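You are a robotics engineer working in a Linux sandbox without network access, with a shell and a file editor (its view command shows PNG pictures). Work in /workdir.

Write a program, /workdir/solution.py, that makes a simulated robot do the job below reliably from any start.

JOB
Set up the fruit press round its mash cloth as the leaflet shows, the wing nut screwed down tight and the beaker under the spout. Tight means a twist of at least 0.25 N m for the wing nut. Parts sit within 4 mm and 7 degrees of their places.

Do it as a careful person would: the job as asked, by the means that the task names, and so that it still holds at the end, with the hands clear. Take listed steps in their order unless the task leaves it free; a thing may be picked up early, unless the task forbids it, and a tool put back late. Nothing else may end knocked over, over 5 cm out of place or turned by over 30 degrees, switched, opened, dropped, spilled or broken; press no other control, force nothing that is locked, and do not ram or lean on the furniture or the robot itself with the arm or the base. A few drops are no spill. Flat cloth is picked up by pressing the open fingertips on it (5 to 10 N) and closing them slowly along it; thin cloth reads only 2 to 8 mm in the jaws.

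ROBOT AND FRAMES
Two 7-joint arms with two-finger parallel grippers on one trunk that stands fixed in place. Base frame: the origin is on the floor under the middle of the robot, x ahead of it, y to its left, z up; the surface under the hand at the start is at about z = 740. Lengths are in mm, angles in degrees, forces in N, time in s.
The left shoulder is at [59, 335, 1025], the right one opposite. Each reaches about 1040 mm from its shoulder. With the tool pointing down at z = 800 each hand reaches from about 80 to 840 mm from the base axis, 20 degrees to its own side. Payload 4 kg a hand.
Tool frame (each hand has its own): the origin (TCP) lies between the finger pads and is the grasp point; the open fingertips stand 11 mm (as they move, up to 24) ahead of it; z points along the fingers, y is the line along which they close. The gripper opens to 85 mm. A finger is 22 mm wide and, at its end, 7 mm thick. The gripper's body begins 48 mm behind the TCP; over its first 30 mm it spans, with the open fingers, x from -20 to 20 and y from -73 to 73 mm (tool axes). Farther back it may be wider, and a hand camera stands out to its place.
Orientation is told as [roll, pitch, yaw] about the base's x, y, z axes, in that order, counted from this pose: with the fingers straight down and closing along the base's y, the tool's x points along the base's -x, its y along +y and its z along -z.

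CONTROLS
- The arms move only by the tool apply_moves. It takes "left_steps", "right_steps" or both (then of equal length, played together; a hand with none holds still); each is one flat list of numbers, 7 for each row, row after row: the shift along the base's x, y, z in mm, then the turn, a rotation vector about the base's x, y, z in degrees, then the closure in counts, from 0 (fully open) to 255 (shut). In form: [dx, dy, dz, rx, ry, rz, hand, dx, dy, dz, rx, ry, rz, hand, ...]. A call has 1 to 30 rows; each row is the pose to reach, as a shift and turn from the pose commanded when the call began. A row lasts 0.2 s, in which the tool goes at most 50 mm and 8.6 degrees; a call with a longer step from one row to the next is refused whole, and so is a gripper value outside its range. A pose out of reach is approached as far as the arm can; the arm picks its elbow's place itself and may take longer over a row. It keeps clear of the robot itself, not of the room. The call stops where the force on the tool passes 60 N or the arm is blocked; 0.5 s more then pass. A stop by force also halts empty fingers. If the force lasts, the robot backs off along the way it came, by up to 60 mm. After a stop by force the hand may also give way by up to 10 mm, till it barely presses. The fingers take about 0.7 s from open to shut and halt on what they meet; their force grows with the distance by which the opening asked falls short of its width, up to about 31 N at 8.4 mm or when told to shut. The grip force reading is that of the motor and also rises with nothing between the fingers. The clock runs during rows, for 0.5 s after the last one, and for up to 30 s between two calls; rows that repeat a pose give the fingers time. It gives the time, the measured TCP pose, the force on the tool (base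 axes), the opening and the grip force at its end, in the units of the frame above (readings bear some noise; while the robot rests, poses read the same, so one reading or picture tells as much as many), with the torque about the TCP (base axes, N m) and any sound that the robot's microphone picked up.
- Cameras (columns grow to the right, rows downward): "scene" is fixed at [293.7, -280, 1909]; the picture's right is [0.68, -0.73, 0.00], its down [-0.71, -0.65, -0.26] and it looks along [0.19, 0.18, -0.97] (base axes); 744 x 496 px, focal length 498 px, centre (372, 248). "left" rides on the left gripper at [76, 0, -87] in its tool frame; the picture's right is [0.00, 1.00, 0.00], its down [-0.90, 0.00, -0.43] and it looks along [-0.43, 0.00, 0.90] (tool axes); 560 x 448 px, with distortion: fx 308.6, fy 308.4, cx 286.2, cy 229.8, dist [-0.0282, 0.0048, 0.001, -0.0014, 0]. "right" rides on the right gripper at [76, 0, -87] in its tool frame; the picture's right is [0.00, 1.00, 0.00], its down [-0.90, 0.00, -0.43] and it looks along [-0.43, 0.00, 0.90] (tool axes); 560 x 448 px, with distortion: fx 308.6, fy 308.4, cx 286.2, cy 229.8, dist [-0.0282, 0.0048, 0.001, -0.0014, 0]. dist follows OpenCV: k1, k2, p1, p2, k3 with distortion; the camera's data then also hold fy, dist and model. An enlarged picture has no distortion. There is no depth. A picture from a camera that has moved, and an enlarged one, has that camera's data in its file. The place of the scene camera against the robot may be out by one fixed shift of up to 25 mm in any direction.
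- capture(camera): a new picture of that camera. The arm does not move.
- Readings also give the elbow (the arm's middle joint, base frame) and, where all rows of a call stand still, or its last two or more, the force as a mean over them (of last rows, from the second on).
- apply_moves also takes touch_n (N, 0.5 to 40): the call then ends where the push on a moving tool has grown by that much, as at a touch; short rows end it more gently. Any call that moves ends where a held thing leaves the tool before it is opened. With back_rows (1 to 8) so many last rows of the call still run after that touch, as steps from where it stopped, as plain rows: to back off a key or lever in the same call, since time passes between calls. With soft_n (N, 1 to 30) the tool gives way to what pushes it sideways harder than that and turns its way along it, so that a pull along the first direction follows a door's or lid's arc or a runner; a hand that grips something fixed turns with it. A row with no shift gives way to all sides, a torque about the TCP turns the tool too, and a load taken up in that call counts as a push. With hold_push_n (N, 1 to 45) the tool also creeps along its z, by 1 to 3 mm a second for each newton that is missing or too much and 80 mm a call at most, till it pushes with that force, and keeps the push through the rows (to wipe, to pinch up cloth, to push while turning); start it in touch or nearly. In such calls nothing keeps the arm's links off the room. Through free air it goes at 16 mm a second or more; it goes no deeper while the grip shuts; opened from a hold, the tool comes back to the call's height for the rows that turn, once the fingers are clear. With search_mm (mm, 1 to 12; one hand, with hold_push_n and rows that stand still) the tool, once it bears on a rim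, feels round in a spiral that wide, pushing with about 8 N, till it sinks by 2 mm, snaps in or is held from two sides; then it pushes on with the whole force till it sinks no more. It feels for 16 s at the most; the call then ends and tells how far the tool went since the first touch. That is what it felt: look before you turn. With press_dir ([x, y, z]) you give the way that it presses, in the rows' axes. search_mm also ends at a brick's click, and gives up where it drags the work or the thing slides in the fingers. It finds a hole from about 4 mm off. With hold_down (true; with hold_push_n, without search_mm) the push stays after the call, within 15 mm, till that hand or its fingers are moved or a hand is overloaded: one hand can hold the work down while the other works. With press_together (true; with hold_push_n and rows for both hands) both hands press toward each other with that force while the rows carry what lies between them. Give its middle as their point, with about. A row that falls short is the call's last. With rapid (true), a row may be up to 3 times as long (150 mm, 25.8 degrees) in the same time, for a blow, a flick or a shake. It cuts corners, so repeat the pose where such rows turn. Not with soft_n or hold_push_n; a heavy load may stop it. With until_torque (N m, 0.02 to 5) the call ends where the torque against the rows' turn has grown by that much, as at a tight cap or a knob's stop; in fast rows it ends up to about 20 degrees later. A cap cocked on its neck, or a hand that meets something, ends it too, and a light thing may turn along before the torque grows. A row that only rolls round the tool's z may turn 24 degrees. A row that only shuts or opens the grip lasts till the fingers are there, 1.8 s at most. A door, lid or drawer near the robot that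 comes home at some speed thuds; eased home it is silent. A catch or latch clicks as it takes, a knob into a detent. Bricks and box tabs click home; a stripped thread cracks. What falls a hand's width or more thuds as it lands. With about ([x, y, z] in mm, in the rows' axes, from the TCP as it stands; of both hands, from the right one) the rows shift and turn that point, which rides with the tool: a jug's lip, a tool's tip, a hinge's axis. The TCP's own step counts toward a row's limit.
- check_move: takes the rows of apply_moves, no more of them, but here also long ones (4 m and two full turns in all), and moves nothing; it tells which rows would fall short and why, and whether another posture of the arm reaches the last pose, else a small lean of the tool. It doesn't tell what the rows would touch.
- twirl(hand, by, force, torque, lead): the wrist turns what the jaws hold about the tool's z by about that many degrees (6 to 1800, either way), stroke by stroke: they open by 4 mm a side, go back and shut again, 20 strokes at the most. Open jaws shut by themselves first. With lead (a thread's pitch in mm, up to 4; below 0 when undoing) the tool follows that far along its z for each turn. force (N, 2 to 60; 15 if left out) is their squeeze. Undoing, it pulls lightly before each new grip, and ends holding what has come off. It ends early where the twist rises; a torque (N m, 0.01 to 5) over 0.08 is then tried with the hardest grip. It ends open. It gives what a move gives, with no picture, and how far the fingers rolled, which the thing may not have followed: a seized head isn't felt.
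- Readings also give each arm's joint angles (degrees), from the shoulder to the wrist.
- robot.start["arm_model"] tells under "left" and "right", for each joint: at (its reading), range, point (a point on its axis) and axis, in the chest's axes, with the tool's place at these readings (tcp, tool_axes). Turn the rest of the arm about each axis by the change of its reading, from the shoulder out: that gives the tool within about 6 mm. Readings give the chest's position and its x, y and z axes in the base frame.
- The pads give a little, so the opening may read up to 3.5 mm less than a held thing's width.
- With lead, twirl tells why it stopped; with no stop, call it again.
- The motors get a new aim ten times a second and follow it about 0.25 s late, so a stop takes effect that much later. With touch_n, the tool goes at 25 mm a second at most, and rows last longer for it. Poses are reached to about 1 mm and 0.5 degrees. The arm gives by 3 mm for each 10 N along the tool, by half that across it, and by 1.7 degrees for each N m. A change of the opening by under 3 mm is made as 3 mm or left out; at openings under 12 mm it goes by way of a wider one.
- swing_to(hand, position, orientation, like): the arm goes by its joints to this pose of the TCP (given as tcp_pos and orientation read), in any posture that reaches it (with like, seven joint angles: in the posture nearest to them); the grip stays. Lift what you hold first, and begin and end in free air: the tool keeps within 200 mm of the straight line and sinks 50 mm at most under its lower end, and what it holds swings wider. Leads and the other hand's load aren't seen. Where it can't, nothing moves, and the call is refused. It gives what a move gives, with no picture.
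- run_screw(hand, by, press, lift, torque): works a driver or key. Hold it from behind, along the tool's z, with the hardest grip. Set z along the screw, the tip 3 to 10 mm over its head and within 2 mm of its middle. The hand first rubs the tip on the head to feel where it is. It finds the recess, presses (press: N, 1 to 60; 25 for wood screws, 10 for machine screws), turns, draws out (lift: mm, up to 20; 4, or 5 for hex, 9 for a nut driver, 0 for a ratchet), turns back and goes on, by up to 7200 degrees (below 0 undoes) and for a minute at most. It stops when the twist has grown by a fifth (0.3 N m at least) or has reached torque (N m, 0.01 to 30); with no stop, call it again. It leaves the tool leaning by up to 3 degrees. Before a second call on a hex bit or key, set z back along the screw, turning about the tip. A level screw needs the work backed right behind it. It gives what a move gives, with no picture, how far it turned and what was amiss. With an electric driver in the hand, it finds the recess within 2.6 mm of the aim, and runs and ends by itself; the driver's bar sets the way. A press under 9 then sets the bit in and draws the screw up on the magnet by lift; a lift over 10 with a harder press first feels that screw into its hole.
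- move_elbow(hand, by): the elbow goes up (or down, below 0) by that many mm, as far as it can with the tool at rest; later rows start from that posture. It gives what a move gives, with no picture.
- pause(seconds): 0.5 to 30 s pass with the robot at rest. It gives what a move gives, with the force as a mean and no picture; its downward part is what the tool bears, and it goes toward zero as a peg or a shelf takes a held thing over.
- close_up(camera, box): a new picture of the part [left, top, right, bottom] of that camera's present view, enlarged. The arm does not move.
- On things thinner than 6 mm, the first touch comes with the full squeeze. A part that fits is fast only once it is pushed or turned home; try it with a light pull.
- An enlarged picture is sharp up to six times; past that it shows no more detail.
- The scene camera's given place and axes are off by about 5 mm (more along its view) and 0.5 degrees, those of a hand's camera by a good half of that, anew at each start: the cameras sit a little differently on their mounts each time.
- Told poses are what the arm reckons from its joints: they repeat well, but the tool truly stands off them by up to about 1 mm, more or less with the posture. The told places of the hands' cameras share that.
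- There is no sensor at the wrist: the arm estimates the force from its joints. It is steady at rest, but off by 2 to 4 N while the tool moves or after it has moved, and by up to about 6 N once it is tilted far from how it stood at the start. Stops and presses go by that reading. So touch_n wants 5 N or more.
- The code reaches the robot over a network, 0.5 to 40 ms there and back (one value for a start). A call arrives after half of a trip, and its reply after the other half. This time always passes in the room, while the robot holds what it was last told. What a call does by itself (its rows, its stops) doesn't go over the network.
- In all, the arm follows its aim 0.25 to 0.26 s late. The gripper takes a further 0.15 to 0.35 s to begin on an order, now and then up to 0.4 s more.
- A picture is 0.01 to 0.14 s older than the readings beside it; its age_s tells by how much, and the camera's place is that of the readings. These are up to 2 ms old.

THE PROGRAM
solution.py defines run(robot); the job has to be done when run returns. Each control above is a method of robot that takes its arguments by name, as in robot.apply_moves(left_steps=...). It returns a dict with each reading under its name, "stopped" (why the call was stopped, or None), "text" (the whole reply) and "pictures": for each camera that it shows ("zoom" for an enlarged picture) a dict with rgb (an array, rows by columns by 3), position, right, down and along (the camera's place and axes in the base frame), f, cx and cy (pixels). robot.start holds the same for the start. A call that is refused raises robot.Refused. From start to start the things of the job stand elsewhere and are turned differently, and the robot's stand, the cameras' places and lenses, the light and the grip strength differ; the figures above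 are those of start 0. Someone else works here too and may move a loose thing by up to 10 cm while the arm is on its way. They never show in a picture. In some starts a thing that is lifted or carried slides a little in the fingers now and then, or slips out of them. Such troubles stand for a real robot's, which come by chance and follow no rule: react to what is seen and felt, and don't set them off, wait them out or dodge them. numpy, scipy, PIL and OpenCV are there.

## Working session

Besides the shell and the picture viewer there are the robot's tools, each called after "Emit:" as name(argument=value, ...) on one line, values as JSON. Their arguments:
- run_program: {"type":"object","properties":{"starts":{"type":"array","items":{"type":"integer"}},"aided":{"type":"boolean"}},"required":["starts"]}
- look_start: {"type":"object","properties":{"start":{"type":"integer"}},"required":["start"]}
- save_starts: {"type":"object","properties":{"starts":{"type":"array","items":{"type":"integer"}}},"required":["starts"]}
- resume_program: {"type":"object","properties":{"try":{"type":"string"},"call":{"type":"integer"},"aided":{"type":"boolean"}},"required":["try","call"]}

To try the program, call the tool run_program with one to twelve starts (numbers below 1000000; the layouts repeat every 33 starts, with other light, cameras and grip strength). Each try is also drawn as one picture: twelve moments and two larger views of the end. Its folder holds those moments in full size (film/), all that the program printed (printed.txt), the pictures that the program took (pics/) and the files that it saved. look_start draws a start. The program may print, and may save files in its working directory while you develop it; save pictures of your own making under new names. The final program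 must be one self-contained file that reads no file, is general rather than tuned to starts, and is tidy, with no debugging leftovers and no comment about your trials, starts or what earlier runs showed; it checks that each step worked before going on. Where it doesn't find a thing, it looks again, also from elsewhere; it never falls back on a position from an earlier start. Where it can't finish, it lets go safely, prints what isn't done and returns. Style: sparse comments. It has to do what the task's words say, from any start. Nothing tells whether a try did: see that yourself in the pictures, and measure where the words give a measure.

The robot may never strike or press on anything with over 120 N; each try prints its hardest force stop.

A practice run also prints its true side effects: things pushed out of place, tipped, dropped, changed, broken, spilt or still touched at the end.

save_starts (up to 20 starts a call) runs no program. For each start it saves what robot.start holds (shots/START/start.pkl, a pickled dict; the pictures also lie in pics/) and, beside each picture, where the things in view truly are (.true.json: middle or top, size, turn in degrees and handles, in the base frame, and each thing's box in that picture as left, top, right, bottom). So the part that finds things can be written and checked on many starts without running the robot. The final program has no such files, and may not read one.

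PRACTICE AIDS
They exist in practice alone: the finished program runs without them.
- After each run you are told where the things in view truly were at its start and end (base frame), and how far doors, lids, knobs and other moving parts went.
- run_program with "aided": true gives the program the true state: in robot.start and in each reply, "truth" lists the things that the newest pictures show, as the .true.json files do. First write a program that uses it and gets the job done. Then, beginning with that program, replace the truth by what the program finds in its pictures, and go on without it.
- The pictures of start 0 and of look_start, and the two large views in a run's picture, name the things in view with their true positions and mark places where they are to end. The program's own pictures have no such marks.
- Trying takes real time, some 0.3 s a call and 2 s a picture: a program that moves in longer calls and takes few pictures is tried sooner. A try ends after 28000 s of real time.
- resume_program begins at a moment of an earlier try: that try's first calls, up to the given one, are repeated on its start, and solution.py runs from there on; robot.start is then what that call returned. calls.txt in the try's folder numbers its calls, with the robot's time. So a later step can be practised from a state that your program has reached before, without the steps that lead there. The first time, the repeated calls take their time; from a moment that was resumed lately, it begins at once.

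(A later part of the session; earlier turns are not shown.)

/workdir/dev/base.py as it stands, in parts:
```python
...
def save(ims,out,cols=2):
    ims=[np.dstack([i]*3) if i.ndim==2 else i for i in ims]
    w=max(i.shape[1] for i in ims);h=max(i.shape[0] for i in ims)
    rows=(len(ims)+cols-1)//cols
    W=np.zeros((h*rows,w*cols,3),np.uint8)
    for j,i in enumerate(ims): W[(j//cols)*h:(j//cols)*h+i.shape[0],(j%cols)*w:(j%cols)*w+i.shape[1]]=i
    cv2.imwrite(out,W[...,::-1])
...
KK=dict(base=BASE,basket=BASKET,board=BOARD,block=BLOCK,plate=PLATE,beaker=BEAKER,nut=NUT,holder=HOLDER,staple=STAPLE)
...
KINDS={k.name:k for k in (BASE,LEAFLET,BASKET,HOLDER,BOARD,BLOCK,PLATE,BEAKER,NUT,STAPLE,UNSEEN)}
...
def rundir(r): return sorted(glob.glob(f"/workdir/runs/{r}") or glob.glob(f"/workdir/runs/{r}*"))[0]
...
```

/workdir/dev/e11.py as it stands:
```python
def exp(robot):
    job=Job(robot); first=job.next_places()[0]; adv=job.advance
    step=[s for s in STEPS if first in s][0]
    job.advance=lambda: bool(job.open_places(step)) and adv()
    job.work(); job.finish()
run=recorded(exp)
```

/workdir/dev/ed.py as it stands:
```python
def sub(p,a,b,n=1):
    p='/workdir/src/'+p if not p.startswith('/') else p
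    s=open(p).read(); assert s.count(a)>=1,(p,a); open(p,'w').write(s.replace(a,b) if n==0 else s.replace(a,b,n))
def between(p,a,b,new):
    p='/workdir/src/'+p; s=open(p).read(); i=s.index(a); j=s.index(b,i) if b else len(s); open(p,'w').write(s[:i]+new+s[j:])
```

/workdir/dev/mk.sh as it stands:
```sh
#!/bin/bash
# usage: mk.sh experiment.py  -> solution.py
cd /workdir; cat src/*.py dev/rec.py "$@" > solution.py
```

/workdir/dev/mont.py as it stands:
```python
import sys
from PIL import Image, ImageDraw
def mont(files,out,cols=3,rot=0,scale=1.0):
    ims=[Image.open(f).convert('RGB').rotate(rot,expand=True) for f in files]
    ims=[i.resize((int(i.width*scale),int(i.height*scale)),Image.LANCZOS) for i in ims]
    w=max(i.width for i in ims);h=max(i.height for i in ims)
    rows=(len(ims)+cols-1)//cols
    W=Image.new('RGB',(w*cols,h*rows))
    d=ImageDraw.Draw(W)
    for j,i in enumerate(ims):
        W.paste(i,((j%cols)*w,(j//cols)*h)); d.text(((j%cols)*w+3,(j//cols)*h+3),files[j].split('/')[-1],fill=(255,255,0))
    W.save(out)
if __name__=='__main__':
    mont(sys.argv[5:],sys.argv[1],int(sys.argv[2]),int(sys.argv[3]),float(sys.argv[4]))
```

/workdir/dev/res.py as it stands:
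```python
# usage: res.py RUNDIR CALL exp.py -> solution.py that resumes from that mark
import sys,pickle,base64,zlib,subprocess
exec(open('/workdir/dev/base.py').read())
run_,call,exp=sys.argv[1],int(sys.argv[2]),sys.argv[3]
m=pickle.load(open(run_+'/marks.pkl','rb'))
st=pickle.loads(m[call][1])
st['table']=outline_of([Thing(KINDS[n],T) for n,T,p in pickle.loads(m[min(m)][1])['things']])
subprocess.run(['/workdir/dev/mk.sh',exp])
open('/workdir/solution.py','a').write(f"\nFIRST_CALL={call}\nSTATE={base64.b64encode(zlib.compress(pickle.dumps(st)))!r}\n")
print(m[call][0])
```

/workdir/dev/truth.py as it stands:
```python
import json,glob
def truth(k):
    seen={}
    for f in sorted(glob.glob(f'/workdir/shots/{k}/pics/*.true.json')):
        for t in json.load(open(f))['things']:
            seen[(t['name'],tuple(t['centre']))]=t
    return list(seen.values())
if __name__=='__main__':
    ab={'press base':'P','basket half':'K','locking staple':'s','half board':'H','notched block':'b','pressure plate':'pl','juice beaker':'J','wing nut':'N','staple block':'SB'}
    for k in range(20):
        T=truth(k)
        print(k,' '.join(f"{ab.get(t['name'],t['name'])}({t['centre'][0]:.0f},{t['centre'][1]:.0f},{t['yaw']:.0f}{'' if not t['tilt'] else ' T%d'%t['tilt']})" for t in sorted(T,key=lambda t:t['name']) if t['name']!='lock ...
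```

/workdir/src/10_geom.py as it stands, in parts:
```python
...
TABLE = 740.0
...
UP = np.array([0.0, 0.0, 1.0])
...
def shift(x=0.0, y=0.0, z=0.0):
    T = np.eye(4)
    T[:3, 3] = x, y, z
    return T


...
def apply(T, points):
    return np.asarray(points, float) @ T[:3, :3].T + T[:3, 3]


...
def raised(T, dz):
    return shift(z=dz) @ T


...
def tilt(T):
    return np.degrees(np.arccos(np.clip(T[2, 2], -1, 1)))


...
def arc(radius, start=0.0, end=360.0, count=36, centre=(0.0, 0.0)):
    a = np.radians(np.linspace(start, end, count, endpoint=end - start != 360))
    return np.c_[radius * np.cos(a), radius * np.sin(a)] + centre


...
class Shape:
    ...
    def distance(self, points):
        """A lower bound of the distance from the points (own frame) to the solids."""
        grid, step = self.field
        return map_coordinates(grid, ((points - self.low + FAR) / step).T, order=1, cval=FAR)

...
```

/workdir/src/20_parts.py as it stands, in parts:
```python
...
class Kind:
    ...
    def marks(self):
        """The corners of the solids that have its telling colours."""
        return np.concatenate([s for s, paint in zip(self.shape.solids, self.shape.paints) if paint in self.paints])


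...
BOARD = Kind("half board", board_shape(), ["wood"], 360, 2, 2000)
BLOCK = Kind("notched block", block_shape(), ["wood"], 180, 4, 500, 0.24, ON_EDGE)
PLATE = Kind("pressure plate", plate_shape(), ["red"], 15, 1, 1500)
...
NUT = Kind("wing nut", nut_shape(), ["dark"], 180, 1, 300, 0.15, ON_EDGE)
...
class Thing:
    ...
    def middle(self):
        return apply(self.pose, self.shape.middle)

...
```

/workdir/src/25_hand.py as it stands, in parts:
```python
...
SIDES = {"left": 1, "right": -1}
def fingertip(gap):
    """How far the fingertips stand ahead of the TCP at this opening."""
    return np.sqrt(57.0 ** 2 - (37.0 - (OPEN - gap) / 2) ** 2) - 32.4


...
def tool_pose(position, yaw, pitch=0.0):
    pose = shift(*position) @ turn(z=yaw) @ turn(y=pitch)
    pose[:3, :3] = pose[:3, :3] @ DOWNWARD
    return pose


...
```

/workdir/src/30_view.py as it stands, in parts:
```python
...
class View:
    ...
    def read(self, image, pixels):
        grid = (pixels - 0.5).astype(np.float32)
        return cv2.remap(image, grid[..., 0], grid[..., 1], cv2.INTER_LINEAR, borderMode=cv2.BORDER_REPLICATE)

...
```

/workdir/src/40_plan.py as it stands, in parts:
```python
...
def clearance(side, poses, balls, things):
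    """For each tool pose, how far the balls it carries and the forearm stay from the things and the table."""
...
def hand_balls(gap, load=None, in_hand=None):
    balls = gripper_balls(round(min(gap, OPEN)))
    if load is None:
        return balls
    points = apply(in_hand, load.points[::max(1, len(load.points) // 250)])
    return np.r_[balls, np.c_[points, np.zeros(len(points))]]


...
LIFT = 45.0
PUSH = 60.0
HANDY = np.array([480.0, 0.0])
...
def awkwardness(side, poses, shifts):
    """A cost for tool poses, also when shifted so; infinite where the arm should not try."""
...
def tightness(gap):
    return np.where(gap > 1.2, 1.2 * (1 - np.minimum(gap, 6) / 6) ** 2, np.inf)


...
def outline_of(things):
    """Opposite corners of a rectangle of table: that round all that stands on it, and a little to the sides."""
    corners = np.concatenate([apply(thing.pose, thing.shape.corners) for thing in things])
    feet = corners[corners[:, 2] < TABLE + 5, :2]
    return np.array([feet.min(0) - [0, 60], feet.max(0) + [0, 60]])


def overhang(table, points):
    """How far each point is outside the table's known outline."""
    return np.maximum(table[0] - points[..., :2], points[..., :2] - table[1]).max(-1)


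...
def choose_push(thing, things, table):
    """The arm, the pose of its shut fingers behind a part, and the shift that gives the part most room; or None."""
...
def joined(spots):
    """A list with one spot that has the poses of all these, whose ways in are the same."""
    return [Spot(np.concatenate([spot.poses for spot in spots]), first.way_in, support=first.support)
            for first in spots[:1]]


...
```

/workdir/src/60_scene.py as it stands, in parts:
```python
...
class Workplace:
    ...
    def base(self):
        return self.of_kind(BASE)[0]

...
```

View /workdir/runs/034_start44/film.png

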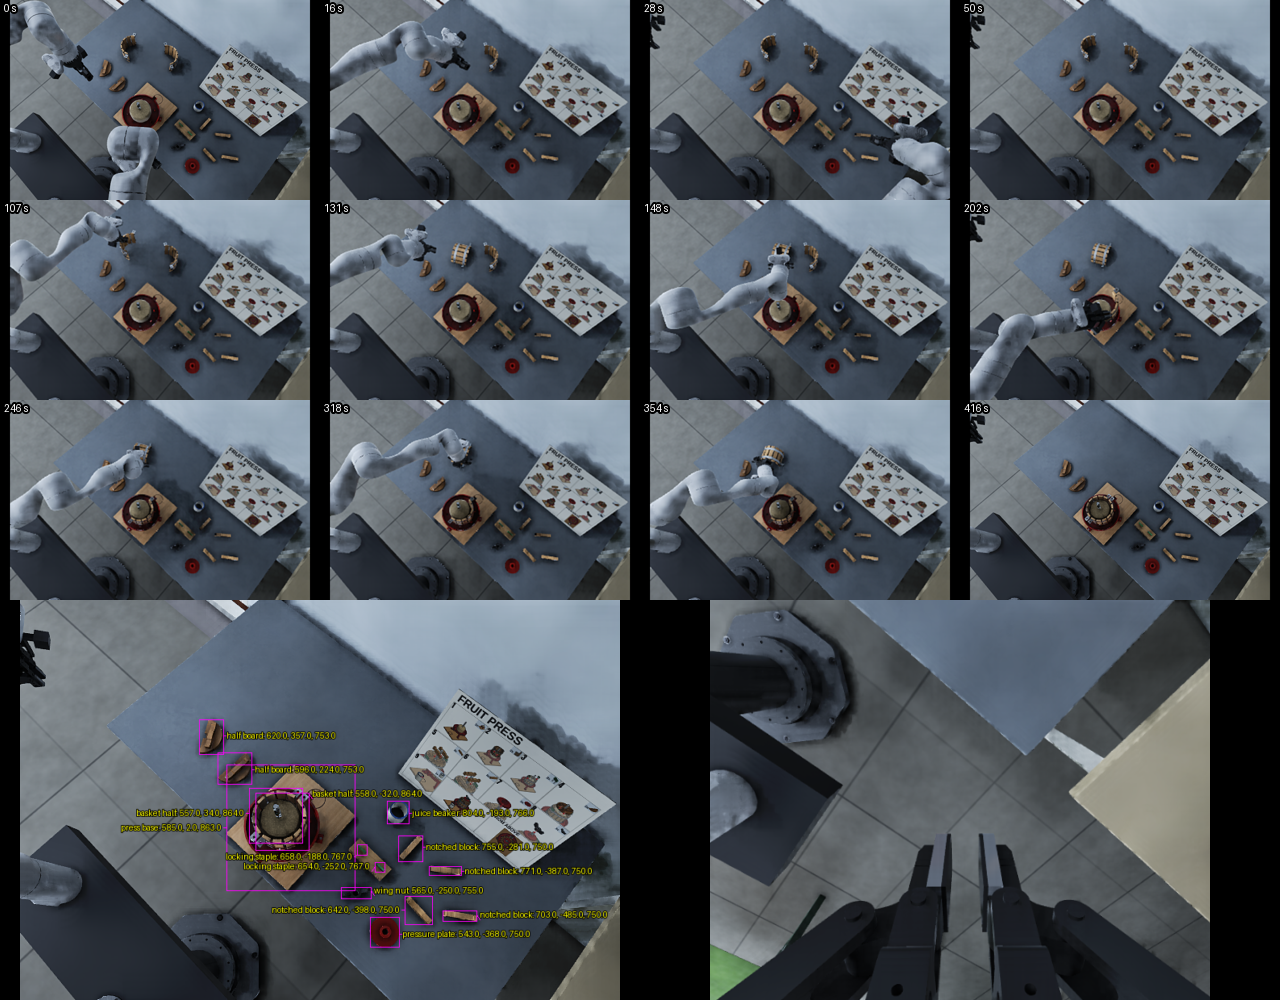

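```bash
cd /workdir; grep -n "MARK step\|SETBACK\|FOUND" runs/030_start14/notes.txt | cut -c1-140 | tail -22;  grep -n "MARK step\|SETBACK\|FOUND" runs/030_start17/notes.txt | cut -c1-140 | tail -22; cat > dev/t_push.py <<'E'
exec(open('/workdir/dev/base.py').read())
for a in sys.argv[1:]:
    r,n,kn=a.split(':'); M=pickle.load(open(rundir(r)+'/marks.pkl','rb'))
    def TH(st): return [Thing(KINDS[a],T) for a,T,p in pickle.loads(st[1])['things']], [p for a,T,p in pickle.loads(st[1])['things']]
    table=outline_of(TH(M[min(M)])[0]); things,pl=TH(M[max(k for k in M if k<=int(n))])
    for t,p in zip(things,pl):
        if t.kind is KK[kn] and p is None:
            t0=time.time(); P=choose_push(t,things,table)
            print(a,t.middle,f't{tilt(t.pose):.0f}',P and (P[0],P[1][:3,3],round(180-tilt(P[1])),P[2]),f'{time.time()-t0:.0f}s', 'near',sorted((round(float(o.shape.distance(apply(inverse(o.pose)@t.pose,t.shape.points)).min())),o.kind.name,tuple(o.middle.round())) for o in things if o is not t)[:2])
E
python dev/t_push.py 030_start14:257:staple 031_start1:873:nut 033_start44:112:basket
```

```text
70:[33] MARK step
92:[53] MARK step
100:[63] SETBACK test drop
134:[83] FOUND basket half [719.27 351.56 770.74] -172 t90
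135:[83] MARK step
150:[100] MARK step
172:[120] MARK step
182:[137] SETBACK test drop
233:[159] FOUND staple [ 608.76 -244.32  757.42] 174 t90
234:[159] MARK step
258:[185] MARK step
273:[207] MARK step
289:[231] MARK step
294:[235] SETBACK the staple is not where it was
330:[257] FOUND staple [ 679.51 -149.27  754.59] -75 t129
331:[257] MARK step
332:[257] SETBACK the staple cannot be brought to its place
373:[288] MARK step
374:[288] SETBACK the staple cannot be brought to its place
415:[319] MARK step
416:[319] SETBACK the staple cannot be brought to its place
66:[35] MARK step
91:[55] MARK step
99:[67] SETBACK test drop
141:[92] FOUND basket half [532.78 280.26 770.48] -139 t90
148:[99] FOUND half board [565.63 219.82 752.91] 119 t0
199:[147] FOUND half board [460.12 422.11 752.88] -29 t0
200:[147] MARK step
215:[164] MARK step
237:[184] MARK step
246:[200] SETBACK test drop
286:[223] FOUND staple [ 703.64 -116.24  759.05] 100 t180
287:[223] MARK step
311:[249] MARK step
312:[249] SETBACK the staple cannot be brought to its place
335:[263] MARK step
336:[263] SETBACK the staple cannot be brought to its place
382:[298] MARK step
383:[298] SETBACK the staple cannot be brought to its place
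428:[332] MARK step
429:[332] SETBACK the staple cannot be brought to its place
030_start14:257:staple [ 679.51 -149.27  754.59] t129 None 3s near [(2, 'notched block', (np.float64(713.0), np.float64(-173.0), np.float64(750.0))), (3, 'staple block', (np.float64(636.0), np.float64(-180.0), np.float64(755.0)))]
031_start1:873:nut [ 761.74 -164.98  751.7 ] t118 None 1s near [(0, 'staple block', (np.float64(729.0), np.float64(-260.0), np.float64(755.0))), (34, 'press base', (np.float64(723.0), np.float64(55.0), np.float64(863.0)))]
033_start44:112:basket [830.96 271.21 770.9 ] t90 None 4s near [(72, 'basket half', (np.float64(557.0), np.float64(-32.0), np.float64(864.0))), (72, 'beaker', (np.float64(804.0), np.float64(-194.0), np.float64(767.0)))]
```

```bash
cd /workdir; cat > /tmp/t4.py <<'E'
exec(open('/workdir/dev/base.py').read())
foot=np.array([600,200,743.])
for lean in (-45,-15,0,15,45):
    P=np.array([tool_pose(foot, 0, lean) @ shift(-11 * np.sign(lean), 0, -fingertip(0))])
    print(lean,clearance(1,P,hand_balls(0),[]),awkwardness(1,P,[LIFT*UP]))
print(arc(1,count=24)[:3])
E
python /tmp/t4.py
```

```text
-45 [-12.56] [inf]
-15 [-2.69] [2.26]
0 [3.] [3.12]
15 [-2.69] [inf]
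45 [-12.56] [inf]
[[1.   0.  ]
 [0.97 0.26]
 [0.87 0.5 ]]
```

```bash
cd /workdir; sed -i 's/@ shift(-11 \* np.sign(lean), 0, -fingertip(0))/@ shift(11 * np.sign(lean), 0, -fingertip(0))/' src/40_plan.py; sed -i 's/-11 \*/11 */' /tmp/t4.py; python /tmp/t4.py; python dev/t_push.py 030_start14:257:staple 031_start1:873:nut 033_start44:112:basket 030_start17:249:staple
```

```text
-45 [3.] [inf]
-15 [3.] [1.82]
0 [3.] [3.12]
15 [3.] [inf]
45 [3.] [inf]
[[1.   0.  ]
 [0.97 0.26]
 [0.87 0.5 ]]
030_start14:257:staple [ 679.51 -149.27  754.59] t129 None 3s near [(2, 'notched block', (np.float64(713.0), np.float64(-173.0), np.float64(750.0))), (3, 'staple block', (np.float64(636.0), np.float64(-180.0), np.float64(755.0)))]
031_start1:873:nut [ 761.74 -164.98  751.7 ] t118 None 1s near [(0, 'staple block', (np.float64(729.0), np.float64(-260.0), np.float64(755.0))), (34, 'press base', (np.float64(723.0), np.float64(55.0), np.float64(863.0)))]
033_start44:112:basket [830.96 271.21 770.9 ] t90 (1, array([876.07, 352.73, 769.51]), 30, array([-34.  , -58.89,   0.  ])) 3s near [(72, 'basket half', (np.float64(557.0), np.float64(-32.0), np.float64(864.0))), (72, 'beaker', (np.float64(804.0), np.float64(-194.0), np.float64(767.0)))]
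030_start17:249:staple [ 703.64 -116.24  759.05] t180 (-1, array([ 726.33, -106.99,  769.39]), 15, array([-65.68, -17.6 ,   0.  ])) 2s near [(12, 'staple block', (np.float64(724.0), np.float64(-199.0), np.float64(755.0))), (17, 'press base', (np.float64(637.0), np.float64(34.0), np.float64(863.0)))]
```

```bash
cd /workdir; cat > /tmp/t5.py <<'E'
exec(open('/workdir/dev/base.py').read())
ims=[]
for a in sys.argv[1:]:
    r,n,kn=a.split(':'); M=pickle.load(open(rundir(r)+'/marks.pkl','rb'))
    def TH(st): return [Thing(KINDS[a],T) for a,T,p in pickle.loads(st[1])['things']], [p for a,T,p in pickle.loads(st[1])['things']]
    table=outline_of(TH(M[min(M)])[0]); things,pl=TH(M[max(k for k in M if k<=int(n))])
    thing=[t for t,p in zip(things,pl) if t.kind is KK[kn] and p is None][0]
    im=np.zeros((600,600,3),np.uint8); c=thing.middle
    for t in things:
        for q in apply(t.pose,t.shape.points):
            cv2.circle(im,(int(300-(q[1]-c[1])*2),int(300-(q[0]-c[0])*2)),1,(255,255,0) if t is thing else (80,int(min(255,80+(q[2]-740)*2)),200),-1)
    ims.append(im)
    others, points = [other for other in things if other is not thing], apply(thing.pose, thing.shape.points)
    foot = np.r_[thing.middle[:2], points[:, 2].min() + 3]
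    poses = np.array([tool_pose(foot, yaw, lean) @ shift(11 * np.sign(lean), 0, -fingertip(0)) for yaw in range(0, 360, 20) for lean in range(-45, 46, 15)])
    for way in np.c_[arc(1, count=24), np.zeros(24)]:
        gaps = [min(other.shape.distance(apply(inverse(other.pose), points + d * way)).min() for other in others) for d in (0, 6, 15, 30, 45, PUSH)]
        if min(gaps) > min(gaps[0], 0) - 1:
            in_line = np.abs((points - foot) @ np.cross(way, UP)) < 15
            starts = shift(*(((points - foot) @ way)[in_line].min() - 17) * way) @ poses
            stroke = (PUSH + 8) * way; out=[]
            for side in SIDES.values():
                room = [clearance(side, raised(starts, z), hand_balls(0), things) for z in (0, 20, LIFT)]
                room += [clearance(side, shift(*s * stroke) @ starts, hand_balls(0), others) for s in (0.3, 0.6, 1)]
                aw=awkwardness(side, starts, [LIFT * UP, stroke]); R=np.min(room,axis=0)
                out.append((int(np.isfinite(aw).sum()),round(float(R.max()),1),round(float(np.where(np.isfinite(aw),R,-99).max()),1)))
            print(a,way[:2],np.array(gaps).round(),out,foot[2])
save(ims,'/tmp/a.png',2)
E
python /tmp/t5.py 030_start14:257:staple 031_start1:873:nut
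```

```text
030_start14:257:staple [-0. -1.] [ 2. -1.  0.  4.  4.  5.] [(19, 0.5, -2.8), (74, 0.5, -0.6)] 743.1604668287191
030_start14:257:staple [ 0.26 -0.97] [ 2. -1. -0.  2.  5. 10.] [(17, -2.2, -2.9), (81, -2.2, -2.6)] 743.1604668287191
031_start1:873:nut [1. 0.] [ 0.  0.  6. 18. 31. 43.] [(7, 1.0, 1.0), (35, 1.0, 1.0)] 741.0326258508683
031_start1:873:nut [0.97 0.26] [ 0.  2.  8. 22. 26. 28.] [(9, 1.0, 1.0), (37, 1.0, 1.0)] 741.0326258508683
031_start1:873:nut [0.87 0.5 ] [ 0.  3. 10. 15. 14. 12.] [(11, 1.0, -3.3), (37, 1.0, 1.0)] 741.0326258508683
031_start1:873:nut [0.71 0.71] [ 0.  5. 12.  9.  3.  0.] [(13, -7.5, -13.0), (37, -7.5, -7.8)] 741.0326258508683
031_start1:873:nut [-0.71  0.71] [ 0.  4. 10. 18. 10.  2.] [(4, 1.0, -1.9), (39, 1.0, 1.0)] 741.0326258508683
031_start1:873:nut [-0.87  0.5 ] [ 0.  3.  7. 14. 21. 17.] [(4, 1.0, -1.9), (39, 1.0, 1.0)] 741.0326258508683
031_start1:873:nut [-0.97  0.26] [ 0.  1.  3.  7. 14. 25.] [(6, 1.0, -0.8), (33, 1.0, 1.0)] 741.0326258508683
031_start1:873:nut [ 0.97 -0.26] [ 0. -1.  3. 13. 26. 40.] [(6, 1.0, 1.0), (35, 1.0, 1.0)] 741.0326258508683
```

View /tmp/a.png

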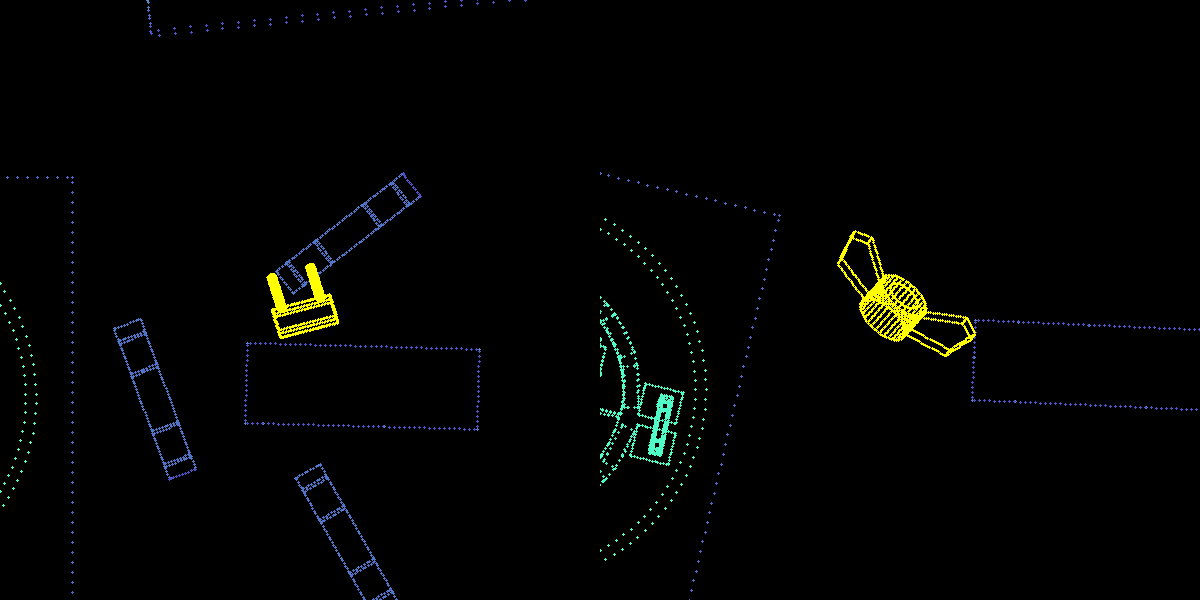

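```bash
cd /workdir; cat > /tmp/e.py <<'E'
exec(open('/workdir/dev/ed.py').read())
between('40_plan.py','def choose_push(','def joined(','''def choose_push(thing, things, table):
    """The arm, the pose of its shut fingers behind a part, and the shift that gives the part most room; or None."""
    others, points = [other for other in things if other is not thing], apply(thing.pose, thing.shape.points)
    firm = [other for other in others if other.place or other.kind not in (BLOCK, BOARD, PLATE, NUT)]
    foot = np.r_[thing.middle[:2], max(points[:, 2].min(), TABLE) + 3]
    poses = np.array([tool_pose(foot, yaw, lean) @ shift(11 * np.sign(lean), 0, -fingertip(0))
                      for yaw in range(0, 360, 20) for lean in range(-45, 46, 15)])

    def gaps(way, obstacles):
        return [min(other.shape.distance(apply(inverse(other.pose), points + d * way)).min() for other in obstacles)
                for d in (0, 6, 15, 30, 45, PUSH)]

    options = []
    for way in np.c_[arc(1, count=24), np.zeros(24)]:
        to_firm, to_all, goal = gaps(way, firm), gaps(way, others), foot + PUSH * way
        if min(to_firm) > min(to_firm[0], 0) - 1 and overhang(table, goal) < max(overhang(table, foot), -35):
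            worth = min(to_all[-1], 30) / 15 - 2 * (min(to_all[1:]) < -1) - np.linalg.norm(goal[:2] - HANDY) / 60
            in_line = np.abs((points - foot) @ np.cross(way, UP)) < 15
            starts = shift(*(((points - foot) @ way)[in_line].min() - 17) * way) @ poses
            stroke = (PUSH + 8) * way
            for side in SIDES.values():
                room = [clearance(side, raised(starts, z), hand_balls(0), things) for z in (0, 20, LIFT)]
                room += [clearance(side, shift(*s * stroke) @ starts, hand_balls(0), firm) for s in (0.3, 0.6, 1)]
                costs = awkwardness(side, starts, [LIFT * UP, stroke]) + tightness(np.min(room, axis=0)) - worth
                options.append((costs.min(), side, starts[costs.argmin()], stroke))
    cost, *push = min(options, key=lambda option: option[0], default=[np.inf])
    return push if np.isfinite(cost) else None


''')
E
python /tmp/e.py; sed -i 's/things,pl=TH(M\[max(k for k in M if k<=int(n))\])/things,pl=TH(M[max(k for k in M if k<=int(n))]); [setattr(t,"place",p is not None) for t,p in zip(things,pl)]/' dev/t_push.py; python dev/t_push.py 030_start14:257:staple 031_start1:873:nut 033_start44:112:basket 030_start17:249:staple | cut -c1-160;  python dev/t_mark.py 030_start14:257 031_start1:873 030_start17:249 2>&1 | tail -5
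```

```text
030_start14:257:staple [ 679.51 -149.27  754.59] t129 (-1, array([ 674.6 , -115.79,  769.5 ]), 15, array([ 17.6 , -65.68,   0.  ])) 4s near [(2, 'notched block'
031_start1:873:nut [ 761.74 -164.98  751.7 ] t118 (-1, array([ 797.06, -171.87,  769.34]), 15, array([-65.68,  17.6 ,   0.  ])) 1s near [(0, 'staple block', (np
033_start44:112:basket [830.96 271.21 770.9 ] t90 (1, array([876.07, 352.73, 769.57]), 30, array([-34.  , -58.89,   0.  ])) 3s near [(72, 'basket half', (np.flo
030_start17:249:staple [ 703.64 -116.24  759.05] t180 (-1, array([ 726.33, -106.99,  769.39]), 15, array([-65.68, -17.6 ,   0.  ])) 2s near [(12, 'staple block'
           ~~~~~~~~~~~~^^^^^^^^^^^^^^
  File "/workdir/src/50_rig.py", line 26, in reading
    return self.rig.readings[f"{self.name}_{what}"]
           ~~~~~~~~~~~~~~~~~^^^^^^^^^^^^^^^^^^^^^^^
KeyError: 'left_finger_gap'
```

```bash
cd /workdir; python dev/res.py runs/030_start14 257 dev/e11.py
```

```text
recover
```

Emit:
resume_program(try="030_start14", call=257)

```text
start 14: the program ran to its end; ended at 872 s after 182 calls; force stops 0; side effects: none; picture: runs/035_start14/film.png
truly, at the start (base frame, mm): press base middle [603.0, 80.0, 863.0], turned -90.0 degrees; basket half middle [697.0, 277.0, 786.0], turned 84.0 degrees; locking staple middle [637.0, -148.0, 767.0], turned -91.0 degrees; basket half middle [658.0, 469.0, 786.0], turned 152.0 degrees; locking staple middle [635.0, -212.0, 767.0], turned -91.0 degrees; half board middle [496.0, 310.0, 753.0], turned 8.0 degrees; half board middle [466.0, 448.0, 753.0], turned -116.0 degrees; notched block middle [447.0, -124.0, 750.0], turned 98.0 degrees; notched block middle [711.0, -174.0, 750.0], turned -48.0 degrees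; notched block middle [558.0, -172.0, 750.0], turned 30.0 degrees; notched block middle [630.0, -76.0, 750.0], turned 20.0 degrees; pressure plate middle [449.0, -284.0, 750.0], turned -111.0 degrees; juice beaker middle [662.0, -331.0, 766.0], turned 45.0 degrees; wing nut middle [487.0, -370.0, 755.0], turned -7.0 degrees; staple block middle [636.0, -180.0, 755.0], turned -91.0 degrees
truly, at the end (base frame, mm): press base middle [603.0, 80.0, 863.0], turned -90.0 degrees; basket half middle [631.0, 112.0, 864.0], turned 89.0 degrees; locking staple middle [555.0, 80.0, 899.0], turned -91.0 degrees; basket half middle [630.0, 48.0, 864.0], turned -90.0 degrees; locking staple middle [706.0, 80.0, 899.0], turned 89.0 degrees; half board middle [496.0, 310.0, 753.0], turned 8.0 degrees; half board middle [466.0, 448.0, 753.0], turned -116.0 degrees; notched block middle [447.0, -124.0, 750.0], turned 98.0 degrees; notched block middle [740.0, -209.0, 750.0], turned -46.0 degrees; notched block middle [558.0, -172.0, 750.0], turned 30.0 degrees; notched block middle [630.0, -76.0, 750.0], turned 20.0 degrees; pressure plate middle [449.0, -284.0, 750.0], turned -111.0 degrees; juice beaker middle [662.0, -331.0, 766.0], turned 45.0 degrees; wing nut middle [487.0, -370.0, 755.0], turned -7.0 degrees
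Setback: the staple could not be taken to its place from where it lay
Setback: the staple does not go into its place
Not done: half board, half board, lower block, lower block, upper block, upper block, pressure plate, wing nut, beaker, tightening the wing nut
MB 349 calls 439 real time 480 cpu 166
```

```bash
cd /workdir; cut -c1-170 runs/035_start14/notes.txt | grep -v "    go\|still there\|^\[[0-9]*\]   staple\|notched block \[\|  hold\|  assembly"
```

```text
[257] MARK step
[259] PUSH staple by [ 17.6  -65.68   0.  ] lean 15 f [-2.8  0.9  1.7]
[260]   pushed to [ 17.6  -66.11   0.7   -0.01  -0.14   0.17] f [0.  3.5 3.2]
[262] SETBACK the staple could not be taken to its place from where it lay
[262] MARK recover
[265] elbow 52 [76.5, 37.8, 19.4, 73.7, 35.4, 63.6, -91.4] [ 0.08 -0.27  0.65  0.03  0.1   0.  ] 566.4
[270] elbow 93 [-3.2, 41.7, -16.2, 66.9, -35.8, 69.3, 93.5] [-0.69  0.49  0.35  0.    0.14 -0.06] 574.6
[271] VERIFY staple 1.0 mm 1.8 deg e0.64/0.64
[271]   colours 0.61 2.94
[273] elbow 45 [54.4, 20.3, 32.6, 108.1, 24.8, 29.0, -60.1] [-0.02 -0.28  0.26 -0.05 -0.19  0.1 ] 582.0
[278] elbow 39 [43.7, 63.6, 16.9, 54.4, 30.9, 70.8, -107.7] [-0.27 -0.2   0.33 -0.02  0.24  0.09] 592.8
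[283] elbow 26 [11.2, 59.7, -14.7, 39.2, 22.0, 80.6, 98.0] [ 0.36  0.09 -0.22  0.26  0.15 -0.1 ] 601.9
[284] SEEK notched block at [ 741.19 -210.47  748.11] in 3 views: [array([ 739.02, -210.87,  744.59])]
[294] SEEK staple at [ 679.7  -200.43  743.13] in 6 views: [array([ 679.34, -199.91,  744.3 ]), array([ 640.68, -129.58,  900.55])]
[294] FOUND staple [ 689.74 -198.96  743.9 ] 93 t90
[294] MARK step
[294] === detour staple right cost 1.4 width 30 lean 0 clock 633.0
[297] confirm staple [ 0.13 -0.   -0.01  0.   -0.    0.39] e0.72 c0.94 n1.00
[300]   gripped None gap 30.0 of 30 force [-0.5  4.1  3.7] off [-0.02  0.36  0.41  0.21  0.18 -0.07]
[302]   grasp [ 0.36  0.59  0.06 -0.16 -0.32  0.28] e0.73
[312]   line up [ 0.5   0.11  0.4  -0.    0.05 -0.  ] lag [-0.29 -0.14  0.11 -0.09 -0.03  0.01]
[312] MARK lower
[313]   lowered:  left 1.1 force [-1.4  1.7  7.2] lag [-0.3  -0.05  2.11 -0.08 -0.08  0.01]
[314]   let go: gap 42.2 force [-0.8  2.4  3.3] way [-0.1  -0.13 58.  ]
[315] MARK step
[315] === detour staple left cost 5.9 width 30 lean 60 clock 689.1
[319] confirm staple [-0.14  0.49 -0.04 -0.    0.    0.1 ] e0.61 c0.93 n1.00
[322]   gripped None gap 30.0 of 30 force [ 1.4 -0.1  3.8] off [ 0.03  0.04  0.12  0.14  0.14 -0.03]
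[324]   grasp [-0.26  0.19 -0.35 -0.04 -0.06 -0.13] e0.70
[331] elbow 49 [42.8, 56.4, -15.1, 62.7, 47.0, 49.7, 105.0] [ 0.2  -0.37  0.41 -0.12  0.03 -0.14] 722.2
[336]   line up [ 0.15  0.43 -0.24  0.11  0.    0.16] lag [-0.19  0.23 -0.21 -0.14 -0.04 -0.14]
[336] MARK lower
[337]   lowered:  left -0.5 force [0.8 1.2 2.5] lag [-0.35 -0.28  0.53  0.18 -0.35  0.15]
[338]   let go: gap 36.1 force [0.7 1.2 2.7] way [-48.35   0.17  32.04]
[339] MARK step
[339] === staple left cost 1.2 width 30 lean 16 clock 731.9
[342] confirm staple [ 3.59 -0.67 -0.01 -0.    0.    2.49] e0.47 c0.54 n1.00
[345]   gripped None gap 30.0 of 30 force [0.2 0.7 2.7] off [ 0.1  -0.1   0.55 -0.27 -0.04 -0.12]
[347]   grasp [ 0.78 -0.    0.36 -0.01 -0.69  0.05] e0.63
[357]   lugs [  9.85  76.18 162.   -10.07  76.25 162.  ]
[360]   lugs [  9.76  76.12 162.    -9.98  76.35 162.  ]
[360]   line up [-0.05  0.02  0.16  0.16 -0.03 -0.21] lag [ 0.06  0.05  0.14 -0.1  -0.14  0.07]
[360] MARK lower
[362]   lowered:  left 5.5 force [-0.4  1.6  9.7] lag [ 1.73  0.32  6.49 -0.26 -0.61 -0.21]
[365]   lugs [  9.88  76.17 162.   -10.04  76.36 162.  ]
[365]   line up [-0.34 -0.31 -0.25  0.07  0.08  0.05] lag [ 0.37  0.55  0.06 -0.18 -0.22 -0.15]
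[365] MARK lower
[367]   lowered: stopped in row 6 ( left 5.8 force [1.6 0.7 2.4] lag [ 1.07 -0.27  0.   -0.25 -0.7  -0.2 ]
[370]   lugs [  9.85  76.3  162.    -9.93  76.46 162.  ]
[370]   line up [-1.36  0.12  0.31  0.24  0.55  0.12] lag [ 0.35  0.   -0.06 -0.07 -0.14 -0.05]
[370] MARK lower
[372]   lowered: stopped in row 6 ( left 5.8 force [ 1.4 -0.1  1.4] lag [ 0.62  0.06 -0.   -0.12 -0.39 -0.21]
[375]   lugs [  9.77  76.21 162.    -9.94  76.44 162.  ]
[375]   line up [-0.33  0.04  0.03  0.12  0.05 -0.05] lag [ 0.72 -0.05 -0.31 -0.08 -0.34 -0.15]
[375] MARK lower
[377]   lowered: stopped in row 6 ( left 5.6 force [-0.7 -0.1  2.2] lag [ 1.02 -0.6   0.   -0.21 -0.69 -0.1 ]
[380]   lugs [  9.86  76.23 162.    -9.94  76.8  162.  ]
[380]   line up [-1.54  0.16  0.25  0.25  0.65 -0.4 ] lag [ 0.38 -0.05 -0.07 -0.04 -0.16 -0.02]
[383]   lugs [  9.88  76.39 162.    -9.96  76.68 162.  ]
[383]   line up [-0.22  0.21 -0.18 -0.   -0.    0.4 ] lag [ 0.27 -0.09  0.    0.   -0.29 -0.09]
[383] MARK lower
[385]   lowered:  left 5.6 force [-1.   0.9  9.2] lag [ 1.19 -0.72  6.58 -0.19 -0.79  0.04]
[388] SETBACK the staple does not go into its place
[388] MARK recover
[397]   line up [ 0.23  0.2   0.36 -0.   -0.13 -0.07] lag [-0.05 -0.23 -0.23  0.17  0.09  0.1 ]
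[397] MARK lower
[398]   lowered:  left 0.5 force [ 0.7 -0.3  4.8] lag [0.2  0.36 1.53 0.07 0.23 0.14]
[399]   let go: gap 36.1 force [1.7 0.4 0.8] way [-38.37   0.16  43.49]
[407] VERIFY staple 1.1 mm 1.6 deg e0.56/0.55
[407]   colours 0.81 2.99
[411] MARK step
[411] === staple left cost 1.2 width 30 lean 16 clock 835.2
[414] confirm staple [ 0.36 -0.89 -0.01 -0.    0.   -0.17] e0.59 c0.52 n1.00
[417]   gripped None gap 30.0 of 30 force [0.1 0.  1.2] off [ 0.68 -0.26 -0.23 -0.   -0.15 -0.24]
[419]   grasp [ 0.13  0.01  0.02  0.03 -0.73 -0.01] e0.67
[429]   lugs [  9.48  76.23 162.    -9.82  76.31 162.  ]
[432]   lugs [  9.3   76.22 162.    -9.86  76.29 162.  ]
[432]   line up [ 0.2   0.07  0.09  0.01 -0.09  0.03] lag [ 0.3  -0.28  0.1   0.08 -0.05 -0.14]
[432] MARK lower
[433]   lowered:  left 4.7 force [-1.1 -0.2  8.2] lag [ 0.65  0.19  5.71 -0.03 -0.16 -0.2 ]
[434]   let go: gap 36.1 force [ 0.7 -0.9  1.5] way [ 0.  0. 58.]
[437] VERIFY staple 0.4 mm 0.3 deg e0.60/0.57
[437]   colours 0.68 0.79
```

```bash
cd /workdir; cat > dev/t_low.py <<'E'
import re,glob,sys,collections
D=collections.defaultdict(list)
for f in sorted(glob.glob('/workdir/runs/0[23]*/notes.txt')):
    run=f.split('/')[-2]
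    if run<sys.argv[1]: continue
    cur=None
    for l in open(f):
        m=re.search(r'=== (.*?) (left|right) cost (\S+) width (\S+) lean (\S+)',l)
        if m: cur=m
        if 'MARK recover' in l: cur=None
        m=re.search(r'\[(\d+)\].*lowered: .*left (\S+)',l)
        if m and cur and 'detour' not in cur[1]: D[cur[1]].append((float(m[2]),run,m[1],cur[2],cur[4],cur[5]))
for k,v in D.items():
    a=sorted(x[0] for x in v); print(k,len(a),[a[int(q*(len(a)-1))] for q in (0,.1,.5,.9,.97,1)])
    print('   ',[x for x in v if x[0]>(2 if 'block' in k else 2.5)][:30])
E
python dev/t_low.py 026
```

```text
basket half 79 [-0.5, -0.1, 0.5, 0.9, 1.5, 5.0]
    [(4.6, '028_start19', '70', 'left', '7', '24'), (5.0, '033_start34', '112', 'left', '7', '24'), (2.7, '033_start41', '50', 'left', '7', '24')]
staple 82 [-1.0, 0.2, 0.9, 3.8, 5.6, 5.8]
    [(3.9, '026_start0', '92', 'right', '30', '8'), (4.0, '027_start12', '846', 'right', '30', '8'), (3.9, '027_start12', '1004', 'right', '30', '8'), (3.8, '027_start19', '1498', 'right', '30', '9'), (3.3, '027_start19', '1652', 'right', '30', '9'), (3.5, '029_start12', '209', 'right', '30', '8'), (3.2, '029_start3', '265', 'right', '30', '8'), (3.5, '029_start5', '177', 'right', '30', '16'), (3.2, '030_start3', '242', 'left', '30', '21'), (5.5, '035_start14', '362', 'left', '30', '16'), (5.8, '035_start14', '367', 'left', '30', '16'), (5.8, '035_start14', '372', 'left', '30', '16'), (5.6, '035_start14', '377', 'left', '30', '16'), (5.6, '035_start14', '385', 'left', '30', '16'), (4.7, '035_start14', '433', 'left', '30', '16')]
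half board 55 [-1.5, -0.4, 0.1, 0.6, 1.1, 17.7]
    [(17.7, '033_start34', '304', 'right', '14', '32')]
lower block 52 [-0.4, -0.1, 0.4, 0.8, 1.4, 2.0]
    []
upper block 52 [-0.5, -0.1, 0.4, 0.9, 1.1, 1.7]
    []
pressure plate 25 [-1.2, -0.6, -0.4, 0.1, 0.6, 1.0]
    []
wing nut 23 [-1.4, -1.2, -0.5, 0.3, 0.7, 1.8]
    []
beaker 22 [-0.7, -0.6, 0.2, 0.8, 1.0, 1.0]
    []
```

```bash
cd /workdir; cat dev/sk.py | head -20; python dev/sk.py 035_start14 1 360_sight 347 432_sight; ls runs/035_start14 | grep "sk_3[456]\|sk_43"
```

```text
import sys,glob
sys.path.insert(0,'/workdir/dev')
from mont import mont
run=sorted(glob.glob(f'/workdir/runs/{sys.argv[1]}*'))[0]
fs=[f for a in sys.argv[3:] for f in sorted(glob.glob(f'{run}/sk_{a}*'))]
n=len(fs); cols=1 if n==1 else 2 if n<=4 else 3 if n<=9 else 4
mont(fs,'/tmp/a.png',cols,0,float(sys.argv[2]))
sk_342_confirm0.jpg
sk_342_confirm1.jpg
sk_357_sight0.jpg
sk_357_sight1.jpg
sk_360_sight0.jpg
sk_360_sight1.jpg
sk_365_sight0.jpg
sk_365_sight1.jpg
sk_432_sight0.jpg
sk_432_sight1.jpg
sk_437_verify0.jpg
sk_437_verify1.jpg
```

```bash
cd /workdir; awk -F'[][]' '$2>=72 && $2<=96' runs/026_start0/notes.txt | cut -c1-150 | grep -v "    go"; echo;  awk -F'[][]' '$2>=286 && $2<=312' runs/033_start34/notes.txt | cut -c1-150 | grep -v "    go"; echo; awk -F'[][]' '$2>=100 && $2<=115' runs/033_start34/notes.txt | cut -c1-150 | grep -v "    go"
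```

```text
[75] confirm staple [ 0.37  0.21 -0.1   0.    0.01  0.13] e0.69 c0.48
[78]   gripped None gap 30.0 of 30 force [ 0.6 -0.2  0.6] off [-0.1  -0.42 -0.13  0.06 -0.11 -0.  ]
[80]   grasp [ 0.21 -0.03  0.05 -0.09 -0.05  0.11] e0.69
[84]   hold [ 0.16 -0.03  0.02 -0.08 -0.05  0.11] e0.65/0.65/0.65 gap 30.0 f [-0.7  0.6 -0.8]
[87]   hold [ 0.17 -0.03  0.03 -0.07 -0.06  0.11] e0.73/0.75/0.75 gap 30.0 f [-0.4  0.6  1.3]
[87]   assembly [-0.59  0.29 -0.23  0.01 -0.   -0.  ] e0.86
[87]   lugs [-11.55 -75.7  162.    10.76 -75.88 162.  ]
[90]   hold [ 0.17 -0.03  0.03 -0.08 -0.06  0.11] e0.71/0.71/0.71 gap 30.0 f [-0.6  0.3 -0.2]
[90]   assembly [-0.07  0.17 -0.32  0.   -0.02  0.03] e0.81
[90]   lugs [-11.47 -75.71 162.    10.71 -75.91 162.  ]
[90]   line up [-0.01 -0.07  0.03 -0.01 -0.03 -0.02] lag [ 0.12  0.18 -0.57  0.04  0.05  0.05]
[90] MARK lower
[92]   lowered: stopped in row 5 ( left 3.9 force [-0.8 -1.   0.8] lag [ 0.06  0.14  0.    0.05  0.08 -0.03]
[93]   let go: gap 36.0 force [-0.6 -0.8  0.3] way [ 0.  0. 58.]
[96]   assembly [ 0.04  0.14 -0.68  0.   -0.02 -0.03] e0.80
[96] VERIFY staple 0.4 mm 0.0 deg e0.63/0.62
[96] MARK step
[96] === staple right cost 2.2 width 30 lean 16 clock 184.8

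[286]   assembly [ 0.1  -0.01 -0.67  0.01  0.07 -0.21] e0.64
[286] VERIFY staple 0.7 mm 2.7 deg e0.62/0.60
[286]   colours 0.84 1.00
[286] MARK step
[286] === half board right cost 2.6 width 14 lean 32 clock 601.5
[288] confirm half board [ 0.42 -0.03 -0.04  0.   -0.   -0.13] e0.88 c0.98 n0.85
[291]   gripped None gap 14.0 of 14 force [-0.6  0.  -0.1] off [-0.04  0.6   0.36  0.02 -0.16  0.08]
[292]   grasp [-0.33 -0.07 -0.12 -0.2  -0.17 -0.06] e0.84
[295]   hold [-0.34 -0.07 -0.11 -0.21 -0.2  -0.07] e0.82/0.84/0.84 gap 14.0 f [-1.  -0.2  0.5]
[297]   hold [-0.34 -0.08 -0.11 -0.22 -0.22 -0.1 ] e0.76/0.77/0.77 gap 14.0 f [ 1.5  1.6 -1.4]
[297]   assembly [-0.6   0.34 -0.05  0.03 -0.02  0.02] e0.77
[299]   hold [-0.35 -0.08 -0.11 -0.23 -0.25 -0.12] e0.75/0.76/0.76 gap 14.0 f [ 0.7  0.9 -2.1]
[299]   assembly [ 0.32 -0.33  0.11  0.07 -0.02  0.02] e0.70
[302]   hold [-0.35 -0.1  -0.12 -0.22 -0.25 -0.14] e0.75/0.76/0.76 gap 14.0 f [ 0.4 -0.7 -1.2]
[302]   assembly [-0.27 -0.01  0.19  0.03 -0.04  0.03] e0.71
[302]   line up [-0.13 -0.05 -0.04 -0.04 -0.01 -0.02] lag [ 0.39  0.22 -0.17  0.11  0.07  0.05]
[302] MARK lower
[304]   lowered: stopped in row 5 ( left 17.7 force [ 0.6 -0.9 -0.1] lag [ 0.49 -0.7  -0.    0.23 -0.38 -0.2 ]
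[306]   hold [-0.32 -0.14 -0.1  -0.13 -0.24 -0.23] e0.73/0.76/0.76 gap 14.0 f [-1.  -0.8 -1.2]
[306]   assembly [-0.28 -0.2   0.15  0.03 -0.05  0.04] e0.69
[306]   line up [ 0.04 -0.12  0.14  0.06 -0.05 -0.01] lag [-0.05  0.02 -0.51 -0.18  0.07 -0.13]
[306] MARK lower
[307]   lowered:  left 1.1 force [1.2 1.4 3.2] lag [-0.7   0.47  2.09  0.05 -0.31 -0.03]
[308]   let go: gap 20.0 force [-0.6  1.  -0.4] way [ -7.92 -29.88  49.08]
[310]   assembly [-0.34  0.66  0.46 -0.01 -0.07 -0.03] e0.61
[310] VERIFY half board 1.6 mm 0.1 deg e0.78/0.68
[310]   colours 0.01 0.00
[310] MARK step
[310] === half board right cost 2.9 width 14 lean 40 clock 639.5
[312] elbow 54 [74.4, 50.7, 18.9, 89.4, 45.5, 29.2, -100.7] [-0.22 -0.35 -0.3   0.23 -0.09  0.09] 648.9

[102]   hold [ 0.22  0.67  0.18  0.14 -0.38  0.29] e0.78/0.80/0.80 gap 7.6 f [-1.5  0.   0.2]
[105]   hold [ 0.45  0.6  -0.65  0.44  0.85  0.69] e0.37/0.59/0.65 gap 7.3 f [ 1.7 -0.1 -1.3]
[105]   assembly [-0.04 -0.3  -0.   -0.02 -0.01 -0.11] e0.87
[107]   hold [ 0.44  0.6  -0.65  0.45  0.86  0.7 ] e0.56/0.66/0.61 gap 7.3 f [ 0.4  0.4 -1. ]
[107]   assembly [-0.41  0.01  0.12 -0.02 -0.01 -0.06] e0.89
[110]   hold [ 0.44  0.58 -0.65  0.47  0.81  0.65] e0.55/0.61/0.60 gap 7.3 f [ 1.4  3.2 -2.3]
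[110]   assembly [-0.03  0.05  0.05 -0.02 -0.01  0.09] e0.91
[110]   line up [-0.36 -0.31  0.23 -0.14 -0.01  0.04] lag [-0.    0.68 -0.28  0.18 -0.04  0.1 ]
[110] MARK lower
[112]   lowered: stopped in row 6 ( left 5.0 force [ 1.1  0.7 -1. ] lag [-0.33 -0.36 -0.    0.54 -0.75  0.13]
[113]   let go: gap 12.7 force [1.2 0.5 0.1] way [ 5.73 21.44 53.58]
[115]   assembly [ 0.07 -0.13 -0.08 -0.01 -0.01 -0.08] e0.91
[115] VERIFY basket half 1.7 mm 0.8 deg e0.66/0.59
[115]   colours 0.00 0.00
[115] MARK step
[115] === basket half left cost 1.8 width 7 lean 32 clock 268.7
```

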